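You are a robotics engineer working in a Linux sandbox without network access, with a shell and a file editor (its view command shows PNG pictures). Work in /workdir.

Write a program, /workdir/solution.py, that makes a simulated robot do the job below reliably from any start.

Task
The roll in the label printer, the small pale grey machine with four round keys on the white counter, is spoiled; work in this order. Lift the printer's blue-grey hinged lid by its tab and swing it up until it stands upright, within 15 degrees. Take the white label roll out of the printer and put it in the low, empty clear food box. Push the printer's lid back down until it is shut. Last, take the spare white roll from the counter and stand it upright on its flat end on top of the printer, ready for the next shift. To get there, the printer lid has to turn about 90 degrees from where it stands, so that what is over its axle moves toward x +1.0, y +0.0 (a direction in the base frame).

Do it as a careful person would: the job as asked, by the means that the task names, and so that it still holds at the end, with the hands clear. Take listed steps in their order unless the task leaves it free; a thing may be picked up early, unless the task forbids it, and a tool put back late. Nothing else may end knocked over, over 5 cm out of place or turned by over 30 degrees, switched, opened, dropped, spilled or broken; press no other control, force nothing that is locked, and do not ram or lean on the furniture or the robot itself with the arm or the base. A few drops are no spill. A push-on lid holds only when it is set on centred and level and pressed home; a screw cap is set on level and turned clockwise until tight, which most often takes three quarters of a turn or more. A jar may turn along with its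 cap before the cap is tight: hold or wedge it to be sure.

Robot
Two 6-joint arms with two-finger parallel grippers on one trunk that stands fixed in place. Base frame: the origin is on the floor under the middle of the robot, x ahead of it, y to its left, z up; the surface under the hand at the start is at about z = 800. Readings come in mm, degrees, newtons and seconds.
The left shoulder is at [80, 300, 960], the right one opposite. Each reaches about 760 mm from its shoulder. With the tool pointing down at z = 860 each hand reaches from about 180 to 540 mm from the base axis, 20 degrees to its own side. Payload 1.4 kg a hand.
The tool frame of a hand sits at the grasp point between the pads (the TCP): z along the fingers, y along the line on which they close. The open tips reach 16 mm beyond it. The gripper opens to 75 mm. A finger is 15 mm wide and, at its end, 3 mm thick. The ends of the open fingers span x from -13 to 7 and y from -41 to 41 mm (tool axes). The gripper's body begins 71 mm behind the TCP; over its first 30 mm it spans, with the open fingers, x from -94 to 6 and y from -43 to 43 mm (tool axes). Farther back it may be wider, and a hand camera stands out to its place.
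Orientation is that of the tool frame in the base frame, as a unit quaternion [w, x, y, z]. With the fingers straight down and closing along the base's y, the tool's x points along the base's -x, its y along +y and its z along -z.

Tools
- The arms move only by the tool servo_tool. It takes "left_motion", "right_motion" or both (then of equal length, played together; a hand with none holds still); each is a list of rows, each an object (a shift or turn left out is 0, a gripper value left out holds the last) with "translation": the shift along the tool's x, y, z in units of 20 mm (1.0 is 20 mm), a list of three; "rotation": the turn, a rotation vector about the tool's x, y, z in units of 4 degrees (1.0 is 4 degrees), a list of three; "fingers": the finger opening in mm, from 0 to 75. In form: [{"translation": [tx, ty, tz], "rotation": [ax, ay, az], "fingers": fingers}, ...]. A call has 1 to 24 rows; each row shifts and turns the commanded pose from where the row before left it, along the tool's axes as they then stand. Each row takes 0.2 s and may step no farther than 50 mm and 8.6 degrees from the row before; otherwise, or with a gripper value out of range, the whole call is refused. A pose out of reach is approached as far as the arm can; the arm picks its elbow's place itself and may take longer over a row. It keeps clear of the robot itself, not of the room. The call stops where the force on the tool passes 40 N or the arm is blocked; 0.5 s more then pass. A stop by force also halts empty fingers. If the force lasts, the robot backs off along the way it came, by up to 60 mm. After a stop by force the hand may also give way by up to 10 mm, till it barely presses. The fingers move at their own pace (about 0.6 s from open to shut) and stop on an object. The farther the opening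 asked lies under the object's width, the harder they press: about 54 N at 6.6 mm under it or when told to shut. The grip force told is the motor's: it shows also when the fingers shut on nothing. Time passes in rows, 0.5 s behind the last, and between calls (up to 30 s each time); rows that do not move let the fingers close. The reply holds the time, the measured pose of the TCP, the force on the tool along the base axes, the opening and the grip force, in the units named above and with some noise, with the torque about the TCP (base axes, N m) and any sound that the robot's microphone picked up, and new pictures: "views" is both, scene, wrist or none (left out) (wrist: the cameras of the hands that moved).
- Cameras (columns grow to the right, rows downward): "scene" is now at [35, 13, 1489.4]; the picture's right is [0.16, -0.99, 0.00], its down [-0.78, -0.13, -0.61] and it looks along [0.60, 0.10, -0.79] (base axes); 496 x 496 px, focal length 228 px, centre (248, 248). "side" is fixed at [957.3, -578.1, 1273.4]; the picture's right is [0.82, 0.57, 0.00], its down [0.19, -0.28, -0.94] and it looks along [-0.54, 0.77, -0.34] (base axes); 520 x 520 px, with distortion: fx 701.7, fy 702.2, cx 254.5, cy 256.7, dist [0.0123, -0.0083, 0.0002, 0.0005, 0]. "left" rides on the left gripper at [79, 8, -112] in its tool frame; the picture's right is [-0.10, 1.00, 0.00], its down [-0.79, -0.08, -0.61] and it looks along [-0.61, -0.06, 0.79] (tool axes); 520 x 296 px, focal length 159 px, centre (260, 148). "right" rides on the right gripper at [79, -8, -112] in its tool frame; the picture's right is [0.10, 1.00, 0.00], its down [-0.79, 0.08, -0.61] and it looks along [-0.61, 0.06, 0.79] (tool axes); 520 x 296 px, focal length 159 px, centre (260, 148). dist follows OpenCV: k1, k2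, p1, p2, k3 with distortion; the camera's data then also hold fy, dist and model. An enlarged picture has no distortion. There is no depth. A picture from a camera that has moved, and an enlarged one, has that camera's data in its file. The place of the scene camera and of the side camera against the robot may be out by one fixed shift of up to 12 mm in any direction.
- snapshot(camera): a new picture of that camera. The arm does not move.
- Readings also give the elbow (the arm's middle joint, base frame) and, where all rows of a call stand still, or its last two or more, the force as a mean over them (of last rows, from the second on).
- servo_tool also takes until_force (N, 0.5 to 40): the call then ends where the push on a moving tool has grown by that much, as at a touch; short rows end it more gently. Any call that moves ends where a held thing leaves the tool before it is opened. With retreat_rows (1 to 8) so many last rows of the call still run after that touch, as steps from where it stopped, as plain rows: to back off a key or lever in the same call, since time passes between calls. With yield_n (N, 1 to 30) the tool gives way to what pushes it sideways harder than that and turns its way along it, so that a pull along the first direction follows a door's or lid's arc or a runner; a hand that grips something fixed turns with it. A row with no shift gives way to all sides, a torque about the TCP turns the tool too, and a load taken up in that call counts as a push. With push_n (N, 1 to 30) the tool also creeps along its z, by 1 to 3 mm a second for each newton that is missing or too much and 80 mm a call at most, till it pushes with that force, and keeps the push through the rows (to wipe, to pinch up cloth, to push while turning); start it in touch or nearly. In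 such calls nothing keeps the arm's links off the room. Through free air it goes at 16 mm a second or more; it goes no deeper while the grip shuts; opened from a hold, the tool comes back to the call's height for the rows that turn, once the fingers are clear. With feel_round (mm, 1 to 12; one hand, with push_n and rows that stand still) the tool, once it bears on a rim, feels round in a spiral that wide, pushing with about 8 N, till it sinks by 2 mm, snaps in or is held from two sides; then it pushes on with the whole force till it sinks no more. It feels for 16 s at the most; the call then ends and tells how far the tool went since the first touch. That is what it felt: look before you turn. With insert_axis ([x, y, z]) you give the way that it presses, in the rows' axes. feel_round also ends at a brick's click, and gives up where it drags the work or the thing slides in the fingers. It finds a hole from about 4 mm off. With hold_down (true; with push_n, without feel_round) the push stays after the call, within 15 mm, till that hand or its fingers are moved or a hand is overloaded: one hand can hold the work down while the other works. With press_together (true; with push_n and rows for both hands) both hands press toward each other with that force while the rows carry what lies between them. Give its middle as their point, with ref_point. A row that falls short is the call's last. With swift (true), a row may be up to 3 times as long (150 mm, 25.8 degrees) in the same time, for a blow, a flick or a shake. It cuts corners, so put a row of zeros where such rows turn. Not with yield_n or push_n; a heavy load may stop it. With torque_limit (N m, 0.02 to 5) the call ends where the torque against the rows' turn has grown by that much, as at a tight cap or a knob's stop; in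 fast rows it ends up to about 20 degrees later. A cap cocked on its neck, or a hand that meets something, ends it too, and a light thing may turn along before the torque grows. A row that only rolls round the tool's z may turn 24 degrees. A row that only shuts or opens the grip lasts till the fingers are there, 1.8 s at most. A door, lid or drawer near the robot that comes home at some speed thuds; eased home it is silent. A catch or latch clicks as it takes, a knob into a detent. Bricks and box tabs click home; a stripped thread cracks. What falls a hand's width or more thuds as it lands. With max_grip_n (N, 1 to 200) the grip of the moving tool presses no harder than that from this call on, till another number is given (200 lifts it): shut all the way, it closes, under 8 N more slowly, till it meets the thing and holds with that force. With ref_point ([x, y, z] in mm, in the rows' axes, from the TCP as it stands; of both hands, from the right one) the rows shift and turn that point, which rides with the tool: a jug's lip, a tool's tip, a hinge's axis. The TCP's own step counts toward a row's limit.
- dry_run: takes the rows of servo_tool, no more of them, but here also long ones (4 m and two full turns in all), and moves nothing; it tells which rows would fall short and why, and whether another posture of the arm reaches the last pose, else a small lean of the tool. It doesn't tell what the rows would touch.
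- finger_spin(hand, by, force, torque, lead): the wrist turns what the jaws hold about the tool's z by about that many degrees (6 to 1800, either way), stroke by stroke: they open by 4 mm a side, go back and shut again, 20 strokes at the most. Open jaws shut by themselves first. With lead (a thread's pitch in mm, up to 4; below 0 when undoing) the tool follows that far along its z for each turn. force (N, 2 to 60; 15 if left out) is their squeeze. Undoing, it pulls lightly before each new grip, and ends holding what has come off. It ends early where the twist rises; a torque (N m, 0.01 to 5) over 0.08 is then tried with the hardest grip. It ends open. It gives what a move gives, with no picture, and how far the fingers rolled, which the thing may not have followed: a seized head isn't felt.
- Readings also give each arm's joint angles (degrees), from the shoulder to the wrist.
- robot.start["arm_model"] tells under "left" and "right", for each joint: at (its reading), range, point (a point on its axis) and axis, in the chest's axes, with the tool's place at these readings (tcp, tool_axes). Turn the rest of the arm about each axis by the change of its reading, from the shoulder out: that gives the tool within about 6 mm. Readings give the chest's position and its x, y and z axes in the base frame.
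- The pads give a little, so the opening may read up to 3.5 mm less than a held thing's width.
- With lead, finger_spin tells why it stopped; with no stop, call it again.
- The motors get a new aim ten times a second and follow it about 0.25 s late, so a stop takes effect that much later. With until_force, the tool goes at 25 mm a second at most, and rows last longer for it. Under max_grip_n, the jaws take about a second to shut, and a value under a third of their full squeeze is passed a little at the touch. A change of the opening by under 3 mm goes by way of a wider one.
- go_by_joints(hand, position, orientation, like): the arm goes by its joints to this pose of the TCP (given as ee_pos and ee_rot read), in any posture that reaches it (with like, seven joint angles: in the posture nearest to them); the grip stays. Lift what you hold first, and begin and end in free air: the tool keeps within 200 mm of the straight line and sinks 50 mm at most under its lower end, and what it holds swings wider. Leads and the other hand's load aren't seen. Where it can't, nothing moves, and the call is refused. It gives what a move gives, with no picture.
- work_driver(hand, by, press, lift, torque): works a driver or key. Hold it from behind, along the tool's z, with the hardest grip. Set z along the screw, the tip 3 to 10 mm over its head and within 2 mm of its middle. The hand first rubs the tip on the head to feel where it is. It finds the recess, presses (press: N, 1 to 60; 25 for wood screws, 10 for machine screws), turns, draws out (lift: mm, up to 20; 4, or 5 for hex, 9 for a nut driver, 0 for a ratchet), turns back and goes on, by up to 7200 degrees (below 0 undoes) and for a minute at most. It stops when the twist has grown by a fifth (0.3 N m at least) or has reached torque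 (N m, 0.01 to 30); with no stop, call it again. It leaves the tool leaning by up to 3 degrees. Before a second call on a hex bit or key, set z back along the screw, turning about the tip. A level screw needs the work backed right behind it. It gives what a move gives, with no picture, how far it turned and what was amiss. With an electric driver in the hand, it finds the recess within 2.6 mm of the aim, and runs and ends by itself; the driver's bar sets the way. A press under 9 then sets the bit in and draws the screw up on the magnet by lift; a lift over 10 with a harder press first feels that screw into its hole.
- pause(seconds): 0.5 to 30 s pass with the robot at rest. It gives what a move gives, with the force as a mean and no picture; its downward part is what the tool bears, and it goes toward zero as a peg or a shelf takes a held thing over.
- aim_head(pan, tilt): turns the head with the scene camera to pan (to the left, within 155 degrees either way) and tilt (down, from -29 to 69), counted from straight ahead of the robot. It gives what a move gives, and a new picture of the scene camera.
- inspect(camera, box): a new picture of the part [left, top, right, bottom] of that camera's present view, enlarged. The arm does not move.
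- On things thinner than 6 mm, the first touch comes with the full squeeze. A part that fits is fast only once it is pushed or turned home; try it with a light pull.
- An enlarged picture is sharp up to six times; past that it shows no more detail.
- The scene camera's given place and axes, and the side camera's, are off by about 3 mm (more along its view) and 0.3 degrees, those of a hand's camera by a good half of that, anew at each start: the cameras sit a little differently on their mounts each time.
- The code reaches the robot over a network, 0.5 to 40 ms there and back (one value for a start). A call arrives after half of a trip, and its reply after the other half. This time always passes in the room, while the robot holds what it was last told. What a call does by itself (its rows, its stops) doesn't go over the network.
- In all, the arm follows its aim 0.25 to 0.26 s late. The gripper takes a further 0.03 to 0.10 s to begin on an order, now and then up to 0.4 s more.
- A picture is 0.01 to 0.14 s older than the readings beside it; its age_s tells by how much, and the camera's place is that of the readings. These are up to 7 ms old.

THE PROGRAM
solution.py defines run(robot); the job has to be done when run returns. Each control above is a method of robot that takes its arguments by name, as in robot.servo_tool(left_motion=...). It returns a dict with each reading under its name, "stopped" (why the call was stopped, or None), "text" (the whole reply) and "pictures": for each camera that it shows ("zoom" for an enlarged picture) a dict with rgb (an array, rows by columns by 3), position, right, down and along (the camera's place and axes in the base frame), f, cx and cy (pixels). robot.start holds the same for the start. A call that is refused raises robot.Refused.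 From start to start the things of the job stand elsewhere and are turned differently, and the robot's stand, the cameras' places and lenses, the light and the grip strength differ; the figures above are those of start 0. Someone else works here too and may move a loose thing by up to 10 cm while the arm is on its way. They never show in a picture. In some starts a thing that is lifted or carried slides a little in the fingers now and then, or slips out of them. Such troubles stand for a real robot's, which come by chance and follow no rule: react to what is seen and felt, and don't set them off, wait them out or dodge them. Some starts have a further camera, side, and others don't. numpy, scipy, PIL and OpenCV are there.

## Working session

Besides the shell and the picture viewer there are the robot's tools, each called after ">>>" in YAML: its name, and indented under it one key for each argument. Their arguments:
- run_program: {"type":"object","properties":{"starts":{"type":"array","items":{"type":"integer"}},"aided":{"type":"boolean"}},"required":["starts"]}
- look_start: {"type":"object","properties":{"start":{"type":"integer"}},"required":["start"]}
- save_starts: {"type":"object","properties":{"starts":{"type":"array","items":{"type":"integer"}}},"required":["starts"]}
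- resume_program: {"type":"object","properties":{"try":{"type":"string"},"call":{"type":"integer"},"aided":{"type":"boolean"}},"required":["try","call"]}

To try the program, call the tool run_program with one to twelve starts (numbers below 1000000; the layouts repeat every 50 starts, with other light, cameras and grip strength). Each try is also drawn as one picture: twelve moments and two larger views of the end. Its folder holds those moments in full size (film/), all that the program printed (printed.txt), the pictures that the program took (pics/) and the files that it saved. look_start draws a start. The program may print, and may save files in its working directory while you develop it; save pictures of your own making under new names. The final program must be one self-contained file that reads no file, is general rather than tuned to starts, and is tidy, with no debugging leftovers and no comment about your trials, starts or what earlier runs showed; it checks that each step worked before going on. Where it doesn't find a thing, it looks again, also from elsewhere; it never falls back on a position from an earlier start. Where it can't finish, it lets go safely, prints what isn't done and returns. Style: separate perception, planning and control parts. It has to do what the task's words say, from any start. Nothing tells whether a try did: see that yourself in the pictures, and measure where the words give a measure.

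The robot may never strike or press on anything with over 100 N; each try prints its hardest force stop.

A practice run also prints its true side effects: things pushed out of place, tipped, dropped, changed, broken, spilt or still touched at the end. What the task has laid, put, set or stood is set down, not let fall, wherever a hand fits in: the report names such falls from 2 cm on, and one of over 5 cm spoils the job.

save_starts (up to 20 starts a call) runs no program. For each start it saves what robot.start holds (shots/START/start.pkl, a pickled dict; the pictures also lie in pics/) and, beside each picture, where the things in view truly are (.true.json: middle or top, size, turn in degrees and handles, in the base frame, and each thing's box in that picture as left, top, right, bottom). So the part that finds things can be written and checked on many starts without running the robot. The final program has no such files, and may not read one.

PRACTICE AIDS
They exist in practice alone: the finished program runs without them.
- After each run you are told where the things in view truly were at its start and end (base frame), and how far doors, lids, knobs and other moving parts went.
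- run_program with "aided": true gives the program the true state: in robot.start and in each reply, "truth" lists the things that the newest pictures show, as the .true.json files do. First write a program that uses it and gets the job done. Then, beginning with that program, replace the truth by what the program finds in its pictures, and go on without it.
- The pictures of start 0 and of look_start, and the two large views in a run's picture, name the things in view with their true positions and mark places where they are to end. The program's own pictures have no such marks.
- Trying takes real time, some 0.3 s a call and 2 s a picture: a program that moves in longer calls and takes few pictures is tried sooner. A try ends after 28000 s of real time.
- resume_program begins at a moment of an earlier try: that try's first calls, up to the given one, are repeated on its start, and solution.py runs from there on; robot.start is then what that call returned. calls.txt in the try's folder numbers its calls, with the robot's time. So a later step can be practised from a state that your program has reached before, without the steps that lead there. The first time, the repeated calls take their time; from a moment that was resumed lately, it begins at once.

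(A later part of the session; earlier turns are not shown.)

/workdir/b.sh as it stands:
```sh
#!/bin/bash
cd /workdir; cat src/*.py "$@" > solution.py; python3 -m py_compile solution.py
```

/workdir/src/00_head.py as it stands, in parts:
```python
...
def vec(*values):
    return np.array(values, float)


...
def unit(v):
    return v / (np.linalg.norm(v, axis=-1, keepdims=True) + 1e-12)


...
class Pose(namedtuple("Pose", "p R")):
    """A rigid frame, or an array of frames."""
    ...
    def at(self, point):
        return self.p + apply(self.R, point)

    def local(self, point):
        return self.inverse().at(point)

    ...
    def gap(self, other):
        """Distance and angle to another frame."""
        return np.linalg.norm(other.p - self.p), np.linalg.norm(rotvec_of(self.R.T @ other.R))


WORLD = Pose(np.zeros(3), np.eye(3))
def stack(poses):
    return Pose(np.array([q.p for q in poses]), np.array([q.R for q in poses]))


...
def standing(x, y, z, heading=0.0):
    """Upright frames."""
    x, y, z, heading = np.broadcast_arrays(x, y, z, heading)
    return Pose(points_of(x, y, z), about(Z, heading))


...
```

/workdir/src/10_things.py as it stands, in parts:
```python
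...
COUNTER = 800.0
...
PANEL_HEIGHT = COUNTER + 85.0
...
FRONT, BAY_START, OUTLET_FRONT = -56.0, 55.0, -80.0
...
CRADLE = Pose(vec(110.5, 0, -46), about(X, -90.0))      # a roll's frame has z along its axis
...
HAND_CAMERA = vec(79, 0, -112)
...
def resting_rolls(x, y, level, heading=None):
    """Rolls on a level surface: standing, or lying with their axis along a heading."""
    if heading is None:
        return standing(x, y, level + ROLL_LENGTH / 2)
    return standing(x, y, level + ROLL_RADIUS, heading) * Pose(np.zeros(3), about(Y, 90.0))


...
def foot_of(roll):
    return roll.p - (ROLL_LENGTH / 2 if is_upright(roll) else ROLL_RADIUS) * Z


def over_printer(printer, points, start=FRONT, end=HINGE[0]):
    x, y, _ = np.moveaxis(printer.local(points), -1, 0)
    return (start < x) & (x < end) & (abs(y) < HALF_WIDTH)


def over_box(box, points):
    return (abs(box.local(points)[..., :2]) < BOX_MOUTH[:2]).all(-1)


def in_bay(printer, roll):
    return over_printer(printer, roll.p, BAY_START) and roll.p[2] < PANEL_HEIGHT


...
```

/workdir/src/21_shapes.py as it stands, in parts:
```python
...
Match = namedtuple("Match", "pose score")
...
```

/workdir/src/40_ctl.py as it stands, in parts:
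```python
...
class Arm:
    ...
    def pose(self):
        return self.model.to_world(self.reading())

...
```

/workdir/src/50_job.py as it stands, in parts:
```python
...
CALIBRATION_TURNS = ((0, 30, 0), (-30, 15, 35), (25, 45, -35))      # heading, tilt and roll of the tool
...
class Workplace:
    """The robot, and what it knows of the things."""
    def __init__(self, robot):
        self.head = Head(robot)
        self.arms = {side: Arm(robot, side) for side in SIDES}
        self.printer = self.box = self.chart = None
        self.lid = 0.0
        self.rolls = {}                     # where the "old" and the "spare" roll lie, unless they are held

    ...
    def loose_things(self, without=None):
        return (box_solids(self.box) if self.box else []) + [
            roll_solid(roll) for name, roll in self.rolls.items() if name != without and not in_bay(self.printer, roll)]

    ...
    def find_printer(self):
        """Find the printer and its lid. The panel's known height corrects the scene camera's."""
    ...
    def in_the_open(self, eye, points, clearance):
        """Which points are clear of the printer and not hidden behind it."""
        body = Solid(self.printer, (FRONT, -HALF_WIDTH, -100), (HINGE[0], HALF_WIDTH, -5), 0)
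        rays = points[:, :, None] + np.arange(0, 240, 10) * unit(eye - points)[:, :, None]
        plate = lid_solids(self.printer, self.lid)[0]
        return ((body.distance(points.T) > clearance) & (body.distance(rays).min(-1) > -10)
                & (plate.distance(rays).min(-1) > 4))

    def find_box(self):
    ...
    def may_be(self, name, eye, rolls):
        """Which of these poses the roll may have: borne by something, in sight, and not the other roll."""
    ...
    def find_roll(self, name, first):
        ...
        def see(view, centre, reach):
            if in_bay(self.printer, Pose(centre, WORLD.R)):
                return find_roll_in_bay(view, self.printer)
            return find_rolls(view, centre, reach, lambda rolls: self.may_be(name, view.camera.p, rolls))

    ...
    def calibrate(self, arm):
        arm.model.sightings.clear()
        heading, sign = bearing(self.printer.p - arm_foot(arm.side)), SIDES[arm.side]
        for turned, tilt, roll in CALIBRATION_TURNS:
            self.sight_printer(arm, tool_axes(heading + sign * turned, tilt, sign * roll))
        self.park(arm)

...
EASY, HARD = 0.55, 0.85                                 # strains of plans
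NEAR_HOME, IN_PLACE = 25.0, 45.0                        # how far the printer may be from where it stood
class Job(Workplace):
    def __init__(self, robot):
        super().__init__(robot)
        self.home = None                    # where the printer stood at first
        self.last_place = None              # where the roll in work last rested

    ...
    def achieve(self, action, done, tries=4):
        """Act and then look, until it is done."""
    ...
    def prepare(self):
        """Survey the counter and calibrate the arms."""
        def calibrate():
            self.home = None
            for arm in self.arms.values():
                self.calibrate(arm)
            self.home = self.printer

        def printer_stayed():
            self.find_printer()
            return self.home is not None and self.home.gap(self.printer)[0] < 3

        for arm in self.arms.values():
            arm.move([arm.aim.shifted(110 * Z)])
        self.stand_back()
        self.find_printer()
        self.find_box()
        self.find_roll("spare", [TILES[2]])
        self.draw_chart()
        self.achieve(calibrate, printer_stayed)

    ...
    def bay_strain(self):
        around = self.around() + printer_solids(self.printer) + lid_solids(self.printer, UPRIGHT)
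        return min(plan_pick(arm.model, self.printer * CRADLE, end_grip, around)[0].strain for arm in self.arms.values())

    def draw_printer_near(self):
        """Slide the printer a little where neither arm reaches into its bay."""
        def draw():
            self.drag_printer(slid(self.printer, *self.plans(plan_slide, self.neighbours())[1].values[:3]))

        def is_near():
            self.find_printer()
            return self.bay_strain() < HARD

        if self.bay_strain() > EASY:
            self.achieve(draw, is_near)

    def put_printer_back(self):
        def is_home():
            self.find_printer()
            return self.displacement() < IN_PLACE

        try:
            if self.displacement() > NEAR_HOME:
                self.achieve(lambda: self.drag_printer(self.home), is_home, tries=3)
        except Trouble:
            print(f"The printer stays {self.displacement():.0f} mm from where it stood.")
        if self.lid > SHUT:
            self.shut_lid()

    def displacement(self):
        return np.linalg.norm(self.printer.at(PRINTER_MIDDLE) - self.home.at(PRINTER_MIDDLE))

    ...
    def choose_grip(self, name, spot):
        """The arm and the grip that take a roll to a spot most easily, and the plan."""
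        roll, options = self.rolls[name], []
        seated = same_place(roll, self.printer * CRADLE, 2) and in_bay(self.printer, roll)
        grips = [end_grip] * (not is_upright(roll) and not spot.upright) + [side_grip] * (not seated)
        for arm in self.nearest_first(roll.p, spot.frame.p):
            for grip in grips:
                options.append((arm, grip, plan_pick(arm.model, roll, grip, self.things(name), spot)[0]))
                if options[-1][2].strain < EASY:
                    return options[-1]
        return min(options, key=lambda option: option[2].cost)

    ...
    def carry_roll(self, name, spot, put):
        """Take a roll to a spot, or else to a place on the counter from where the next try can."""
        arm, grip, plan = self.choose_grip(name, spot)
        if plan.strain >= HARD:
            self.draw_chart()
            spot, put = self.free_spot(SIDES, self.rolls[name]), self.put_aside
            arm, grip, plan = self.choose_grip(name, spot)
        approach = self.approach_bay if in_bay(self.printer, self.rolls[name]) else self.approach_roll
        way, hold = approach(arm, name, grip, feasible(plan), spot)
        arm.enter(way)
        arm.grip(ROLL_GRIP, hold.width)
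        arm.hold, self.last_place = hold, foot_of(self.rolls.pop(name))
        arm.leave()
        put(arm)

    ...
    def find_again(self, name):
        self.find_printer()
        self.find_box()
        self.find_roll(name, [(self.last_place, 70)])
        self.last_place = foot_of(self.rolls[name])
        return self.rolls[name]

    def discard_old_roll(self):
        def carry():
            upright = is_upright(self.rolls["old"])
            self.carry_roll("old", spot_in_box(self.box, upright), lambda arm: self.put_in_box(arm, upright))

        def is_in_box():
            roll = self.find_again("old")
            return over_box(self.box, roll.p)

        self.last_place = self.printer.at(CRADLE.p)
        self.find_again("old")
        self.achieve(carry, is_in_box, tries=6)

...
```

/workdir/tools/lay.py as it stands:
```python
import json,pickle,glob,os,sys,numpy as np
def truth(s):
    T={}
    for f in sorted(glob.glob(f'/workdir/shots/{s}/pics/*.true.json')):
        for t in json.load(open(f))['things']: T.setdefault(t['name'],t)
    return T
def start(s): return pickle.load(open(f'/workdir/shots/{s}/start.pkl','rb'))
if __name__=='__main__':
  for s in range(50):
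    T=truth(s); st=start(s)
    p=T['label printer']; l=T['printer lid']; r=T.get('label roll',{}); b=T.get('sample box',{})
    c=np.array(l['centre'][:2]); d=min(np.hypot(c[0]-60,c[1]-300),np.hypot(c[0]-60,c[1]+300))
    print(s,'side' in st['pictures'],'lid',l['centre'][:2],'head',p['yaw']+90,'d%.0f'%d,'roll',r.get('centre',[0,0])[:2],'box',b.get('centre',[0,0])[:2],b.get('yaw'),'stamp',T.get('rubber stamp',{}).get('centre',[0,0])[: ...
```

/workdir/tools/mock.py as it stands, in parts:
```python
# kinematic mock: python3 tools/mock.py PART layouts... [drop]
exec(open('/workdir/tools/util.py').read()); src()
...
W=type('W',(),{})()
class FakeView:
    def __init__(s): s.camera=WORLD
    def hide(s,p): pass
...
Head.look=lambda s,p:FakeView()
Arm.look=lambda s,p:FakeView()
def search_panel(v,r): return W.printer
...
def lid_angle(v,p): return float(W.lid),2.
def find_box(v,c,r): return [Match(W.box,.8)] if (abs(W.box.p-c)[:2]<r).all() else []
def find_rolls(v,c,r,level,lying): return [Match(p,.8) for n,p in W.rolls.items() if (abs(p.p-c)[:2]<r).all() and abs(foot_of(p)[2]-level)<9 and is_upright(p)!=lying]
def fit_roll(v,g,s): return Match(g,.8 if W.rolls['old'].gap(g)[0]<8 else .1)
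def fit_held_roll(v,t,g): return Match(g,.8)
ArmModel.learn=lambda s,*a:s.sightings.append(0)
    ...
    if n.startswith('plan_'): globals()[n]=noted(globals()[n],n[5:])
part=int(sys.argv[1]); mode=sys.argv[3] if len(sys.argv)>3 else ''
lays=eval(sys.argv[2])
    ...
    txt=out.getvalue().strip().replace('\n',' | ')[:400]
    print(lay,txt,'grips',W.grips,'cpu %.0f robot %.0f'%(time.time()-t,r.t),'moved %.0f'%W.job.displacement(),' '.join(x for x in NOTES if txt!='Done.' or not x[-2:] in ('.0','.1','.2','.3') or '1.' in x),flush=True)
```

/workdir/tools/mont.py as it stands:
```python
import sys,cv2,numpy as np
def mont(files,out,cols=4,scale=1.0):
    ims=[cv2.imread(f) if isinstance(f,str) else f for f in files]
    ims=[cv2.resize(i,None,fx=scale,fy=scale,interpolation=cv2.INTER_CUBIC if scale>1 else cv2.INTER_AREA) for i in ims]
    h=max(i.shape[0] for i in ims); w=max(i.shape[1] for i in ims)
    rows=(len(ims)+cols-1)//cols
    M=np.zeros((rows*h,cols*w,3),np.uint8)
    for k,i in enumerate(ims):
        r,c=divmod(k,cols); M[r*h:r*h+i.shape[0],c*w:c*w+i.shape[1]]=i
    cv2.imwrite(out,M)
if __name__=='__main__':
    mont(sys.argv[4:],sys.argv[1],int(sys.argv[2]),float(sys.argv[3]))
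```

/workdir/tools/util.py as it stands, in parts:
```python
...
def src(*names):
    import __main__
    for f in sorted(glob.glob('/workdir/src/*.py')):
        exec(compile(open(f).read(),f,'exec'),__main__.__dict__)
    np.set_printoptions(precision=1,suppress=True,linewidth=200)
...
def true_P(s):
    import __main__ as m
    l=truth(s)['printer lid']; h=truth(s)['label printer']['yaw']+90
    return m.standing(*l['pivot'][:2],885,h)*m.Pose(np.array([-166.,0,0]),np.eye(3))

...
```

```bash
cd /workdir; python3 - <<'E'
p='src/50_job.py'; s=open(p).read()
s=s.replace('''        self.home = None                    # where the printer stood at first
''','''        self.home = None                    # where the printer stood, if it had to be drawn near
''')
s=s.replace('''        def calibrate():
            self.home = None
            for arm in self.arms.values():
                self.calibrate(arm)
            self.home = self.printer

        def printer_stayed():
            self.find_printer()
            return self.home is not None and self.home.gap(self.printer)[0] < 3
''','''        def calibrate():
            for arm in self.arms.values():
                self.calibrate(arm)

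        def is_calibrated():
            landmark = self.printer
            self.find_printer()
            return landmark.gap(self.printer)[0] < 3 and all(
                len(arm.model.sightings) == len(CALIBRATION_TURNS) for arm in self.arms.values())
''').replace("self.achieve(calibrate, printer_stayed)","self.achieve(calibrate, is_calibrated)")
s=s.replace('''        if self.bay_strain() > EASY:
            self.achieve(draw, is_near)''','''        if self.bay_strain() > EASY:
            self.home = self.printer
            self.achieve(draw, is_near)''')
s=s.replace("            if self.displacement() > NEAR_HOME:","            if self.home and self.displacement() > NEAR_HOME:")
s=s.replace('''        self.last_place = self.printer.at(CRADLE.p)
        self.find_again("old")
''','''        self.find_box()
        self.rolls["old"] = self.printer * CRADLE
        self.last_place = foot_of(self.rolls["old"])
''')
open(p,'w').write(s)
p='tools/mock.py'; s=open(p).read()
s=s.replace("def __init__(s): s.camera=WORLD","def __init__(s): s.camera=Pose(vec(35,0,1489),np.eye(3))")
a=s.index('def find_box(v'); b=s.index('def fit_held_roll')
s=s[:a]+'''def find_box(v,c,r,ok): return [Match(W.box,.8)] if (abs(W.box.p-c)[:2]<r).all() and ok(stack([W.box]))[0] else []
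def fit_box(v,g): return Match(W.box,.8)
def find_rolls(v,c,r,ok): return [Match(p,.8) for n,p in W.rolls.items() if (abs(p.p-c)[:2]<r).all() and abs(foot_of(p)[2]-c[2])<9 and ok(stack([p]))[0]]
def find_roll_in_bay(v,P): return [Match(P*CRADLE,1.)] if in_bay(P,W.rolls['old']) else []
def fit_roll(v,g,s): return Match(g,.8 if min(r.gap(g)[0] for r in W.rolls.values())<8 else .1)
'''+s[b:]
s=s.replace("'moved %.0f'%W.job.displacement()","'moved %.0f'%(W.job.displacement() if W.job.home else 0)")
open(p,'w').write(s)
E
./b.sh dev/trace.py; cat tools/par.sh; timeout 560 tools/par.sh tools/mock.py "[9,7,13,3]" old
```

```text
#!/bin/bash
export OMP_NUM_THREADS=1 OPENBLAS_NUM_THREADS=1
f=$1; shift
(python3 $f 0 "$@" > /tmp/o0 2>&1 & python3 $f 1 "$@" > /tmp/o1 2>&1; wait); cat /tmp/o0 /tmp/o1 | sort -n -s -k1,1 | sed 's/  */ /g'
3 Looking again: the left arm was stopped: the held thing left the tool. | Stopped: the old roll is not to be seen. Not done: putting the old roll in the box; shutting the lid; leaving the printer in its place; standing the spare roll on the printer. grips 1 cpu 27 robot 215 moved 0 pick:l.0 pick:r.0 lift:l.2 lift:r.2 cage:l.1 lift:r.2 cage:l.1 pick:l.0 pick:l.0
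7 Looking again: the right arm was stopped: the held thing left the tool. | Done. grips 3 cpu 58 robot 218 moved 0 pick:l1.0 pick:r.1 lift:l3.1 lift:r.0 lift:r.0 pick:l1.0 pick:r.5 pick:r.5 pick:l.0 place:l.0 place:l.0 cage:l.1 cage:r.1 cage:r.1 press:l.0 pick:r.0 place:r.0 place:r.0
9 Looking again: the left arm was stopped: the held thing left the tool. | Stopped: the spare roll is not to be seen. Not done: standing the spare roll on the printer. grips 2 cpu 41 robot 219 moved 0 pick:l.1 pick:r.1 lift:l.0 lift:r.1 lift:l.0 pick:l.0 pick:l.0 pick:l.2 place:l.0 place:l.0 cage:l.0 cage:r.0 cage:l.0 press:l.0
13 Looking again: the left arm was stopped: the held thing left the tool. | Stopped: the old roll is not to be seen. Not done: putting the old roll in the box; shutting the lid; leaving the printer in its place; standing the spare roll on the printer. grips 1 cpu 30 robot 241 moved 65 pick:l2.8 pick:r3.4 slide:l.3 slide:r.6 drag:l.0 drag:r3.3 drag:l.0 pick:l.3 pick:r2.0 lift:l.1 lift:r3.0 cage:r.0 lift:l.1 cage:r.0 pick:l.3 pick:l.3
```

```bash
cd /workdir; python3 - <<'E'
p='tools/mock.py'; s=open(p).read()
s=s.replace("def __init__(s): s.camera=Pose(vec(35,0,1489),np.eye(3))","def __init__(s,eye=vec(35,0,1489)): s.camera=Pose(eye,np.eye(3))")
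s=s.replace("Arm.look=lambda s,p:FakeView()","Arm.look=lambda s,p:FakeView(s.pose().at(HAND_CAMERA))")
s=s.replace("    print(lay,txt,","    if 'Stopped' in txt: print(lay,'rolls',{n:(p.p,W.printer.local(p.p)) for n,p in W.rolls.items()},'box',W.box.p)\n    print(lay,txt,")
open(p,'w').write(s)
E
timeout 560 tools/par.sh tools/mock.py "[9,13,3]" old | cut -c1-330
```

```text
3 rolls {'old': (array([677.7, -39.8, 827. ]), array([238.1, -38.1, -58. ])), 'spare': (array([ 519., -187., 829.]), array([ 76.8, -182.5, -56. ]))} box [561. 231. 800.]
3 Looking again: the left arm was stopped: the held thing left the tool. | Stopped: the old roll is not to be seen. Not done: putting the old roll in the box; shutting the lid; leaving the printer in its place; standing the spare roll on the printer. grips 1 cpu 24 robot 215 moved 0 pick:l.0 pick:r.0 lift:l.2 lift:r.2 cage:l.1 l
9 rolls {'old': (array([472.8, 274.3, 828. ]), array([ 99.8, 213. , -57. ])), 'spare': (array([ 472., -134., 829.]), array([ 77.7, -194.6, -56. ]))} box [473. 274. 800.]
9 Looking again: the left arm was stopped: the held thing left the tool. | Stopped: the spare roll is not to be seen. Not done: standing the spare roll on the printer. grips 2 cpu 36 robot 219 moved 0 pick:l.1 pick:r.1 lift:l.0 lift:r.1 lift:l.0 pick:l.0 pick:l.0 pick:l.2 place:l.0 place:l.0 cage:l.0 cage:r.0 cage:l.0 press:l.0
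13 rolls {'old': (array([732.4, 148.3, 829. ]), array([141.9, 160.9, -56. ])), 'spare': (array([ 546., -273., 829.]), array([ 174.9, -298.7, -56. ]))} box [552. 287. 800.]
13 Looking again: the left arm was stopped: the held thing left the tool. | Stopped: the old roll is not to be seen. Not done: putting the old roll in the box; shutting the lid; leaving the printer in its place; standing the spare roll on the printer. grips 1 cpu 28 robot 241 moved 65 pick:l2.8 pick:r3.4 slide:l.3 slide:r.6 drag
```

```bash
cd /workdir; cat > /tmp/d1.py <<'E'
exec(open('/workdir/tools/util.py').read()); src()
class R: start=start(9)
w=Workplace(R()); w.printer=true_P(9); b=truth(9)['sample box']; w.box=standing(*b['centre'][:2],800,b['yaw'])
r=stack([resting_rolls(472,-134,800)]); eye=vec(35,0,1489)
for lid in (0.,5.,90.):
    w.lid=lid; print(w.may_be('spare',eye,r), w.in_the_open(eye,r.p,20), over_box(w.box,r.p))
points=r.p
print((np.arange(0, 240, 10) * unit(eye - points)[:, :, None]).shape)
E
python3 /tmp/d1.py; grep -n "Stopped" /tmp/o0 /tmp/o1 | cut -c1-100
```

```text
[ True] [ True] [False]
[ True] [ True] [False]
[ True] [ True] [False]
(1, 3, 24)
/tmp/o0:2:9 Looking again: the left arm was stopped: the held thing left the tool. | Stopped: the sp
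/tmp/o0:4:3 Looking again: the left arm was stopped: the held thing left the tool. | Stopped: the ol
/tmp/o1:2:13 Looking again: the left arm was stopped: the held thing left the tool. | Stopped: the o
```

```bash
cd /workdir; sed 's/^part=int/_fr=find_rolls\ndef find_rolls(v,c,r,ok):\n    x=_fr(v,c,r,ok); print("FR",c,r,len(x),[ok(stack([p])) for p in W.rolls.values()],W.job.lid,W.job.printer.p,file=sys.stderr); return x\npart=int/' tools/mock.py > /tmp/mock2.py; python3 /tmp/mock2.py 0 "[9]" old 2>&1 | cut -c1-200 | head -30
```

```text
FR [ 510. -320.  800.] 180 0 [array([False]), array([ True])] 0.0 [384.2  56.3 885. ]
FR [473. 274. 804.] 70 0 [array([ True]), array([ True])] 89.9983635228689 [384.2  56.3 885. ]
FR [510. 320. 800.] 180 1 [array([ True]), array([ True])] 89.9983635228689 [384.2  56.3 885. ]
FR [472.8 274.3 804. ] 70 1 [array([ True]), array([ True])] 89.9983635228689 [384.2  56.3 885. ]
FR [510. 320. 800.] 180 0 [array([False]), array([ True])] 0.0 [384.2  56.3 885. ]
FR [ 510. -320.  800.] 180 0 [array([False]), array([ True])] 0.0 [384.2  56.3 885. ]
FR [427.2  58.6 888. ] 130 0 [array([False]), array([ True])] 0.0 [384.2  56.3 885. ]
FR [510. 320. 800.] 180 0 [array([False]), array([ True])] 0.0 [384.2  56.3 885. ]
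FR [ 510. -320.  800.] 180 0 [array([False]), array([ True])] 0.0 [384.2  56.3 885. ]
FR [427.2  58.6 888. ] 130 0 [array([False]), array([ True])] 0.0 [384.2  56.3 885. ]
FR [510. 320. 800.] 180 0 [array([False]), array([ True])] 0.0 [384.2  56.3 885. ]
FR [ 510. -320.  800.] 180 0 [array([False]), array([ True])] 0.0 [384.2  56.3 885. ]
FR [427.2  58.6 888. ] 130 0 [array([False]), array([ True])] 0.0 [384.2  56.3 885. ]
FR [510. 320. 800.] 180 0 [array([False]), array([ True])] 0.0 [384.2  56.3 885. ]
FR [ 510. -320.  800.] 180 0 [array([False]), array([ True])] 0.0 [384.2  56.3 885. ]
FR [427.2  58.6 888. ] 130 0 [array([False]), array([ True])] 0.0 [384.2  56.3 885. ]
9 rolls {'old': (array([472.8, 274.3, 828. ]), array([ 99.8, 213. , -57. ])), 'spare': (array([ 472., -134.,  829.]), array([  77.7, -194.6,  -56. ]))} box [473. 274. 800.]
9 Looking again: the left arm was stopped: the held thing left the tool. | Stopped: the spare roll is not to be seen. Not done: standing the spare roll on the printer. grips 2 cpu 40 robot 219 moved 0
```

```bash
cd /workdir; python3 - <<'E'
p='src/10_things.py'; s=open(p).read()
s=s.replace('''def in_bay(printer, roll):
    return over_printer(printer, roll.p, BAY_START) and roll.p[2] < PANEL_HEIGHT''','''def in_bay(printer, point):
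    return over_printer(printer, point, BAY_START) and COUNTER + 6 < point[2] < PANEL_HEIGHT''')
open(p,'w').write(s)
p='src/50_job.py'; s=open(p).read()
s=s.replace("not in_bay(self.printer, roll)]","not in_bay(self.printer, roll.p)]").replace("in_bay(self.printer, Pose(centre, WORLD.R))","in_bay(self.printer, centre)")
s=s.replace("and in_bay(self.printer, roll)\n","and in_bay(self.printer, roll.p)\n").replace("in_bay(self.printer, self.rolls[name])","in_bay(self.printer, self.rolls[name].p)")
open(p,'w').write(s)
p='tools/mock.py'; s=open(p).read()
s=s.replace("in_bay(P,W.rolls['old'])","in_bay(P,W.rolls['old'].p)")
open(p,'w').write(s)
E
grep -n "in_bay(" src/*.py | cut -c1-140; ./b.sh dev/trace.py; timeout 560 tools/par.sh tools/mock.py "[9,1,6,10]" spare | cut -c1-330
```

```text
src/10_things.py:73:def in_bay(printer, point):
src/21_shapes.py:161:def find_roll_in_bay(view, printer):
src/50_job.py:36:            roll_solid(roll) for name, roll in self.rolls.items() if name != without and not in_bay(self.printer, roll.p)]
src/50_job.py:155:            if in_bay(self.printer, centre):
src/50_job.py:156:                return find_roll_in_bay(view, self.printer)
src/50_job.py:438:        seated = same_place(roll, self.printer * CRADLE, 2) and in_bay(self.printer, roll.p)
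src/50_job.py:458:        approach = self.approach_bay if in_bay(self.printer, self.rolls[name].p) else self.approach_roll
1 Looking again: the right arm was stopped: the held thing left the tool. | Done. grips 3 cpu 60 robot 312 moved 0 pick:l.8 pick:r1.6 slide:l.1 slide:r1.0 drag:l.0 drag:r7.2 drag:l.0 pick:l.2 pick:r1.1 lift:l.2 lift:r5.1 cage:r.0 lift:l.2 cage:r.0 pick:l.0 pick:l.0 place:l.0 place:l.0 cage:l.0 cage:r.1 cage:r.1 press:r.0 drag:l.
6 Looking again: the right arm was stopped: the held thing left the tool. | Done. grips 4 cpu 55 robot 339 moved 0 pick:l1.9 pick:r1.0 slide:l.2 slide:r.3 drag:l.0 drag:r1.2 drag:l.0 pick:l.1 pick:r.5 lift:l.1 lift:r1.0 cage:r.0 lift:l.1 cage:r.0 pick:l.1 pick:l.1 place:l.0 place:l.0 cage:l.8 cage:r.1 cage:r.1 press:r.0 drag:l.0
9 Looking again: the right arm was stopped: the held thing left the tool. | Done. grips 3 cpu 48 robot 216 moved 0 pick:l.1 pick:r.1 lift:l.0 lift:r.1 lift:l.0 pick:l.0 pick:l.0 place:l.0 place:l.0 cage:l.0 cage:r.0 cage:l.0 press:l.0 pick:r.0 pick:r.2 place:r.2 place:r.2
10 Looking again: the right arm was stopped: the held thing left the tool. | Done. grips 3 cpu 51 robot 276 moved 0 pick:l3.0 pick:r.1 lift:l1.7 lift:r.1 cage:l.0 lift:r.1 cage:l.0 pick:l3.0 pick:r.8 pick:r.8 place:r.8 place:r.8 cage:l.0 cage:r.4 cage:l.0 press:r.0 pick:r.0 pick:r.1 place:r.0 place:r.0
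```

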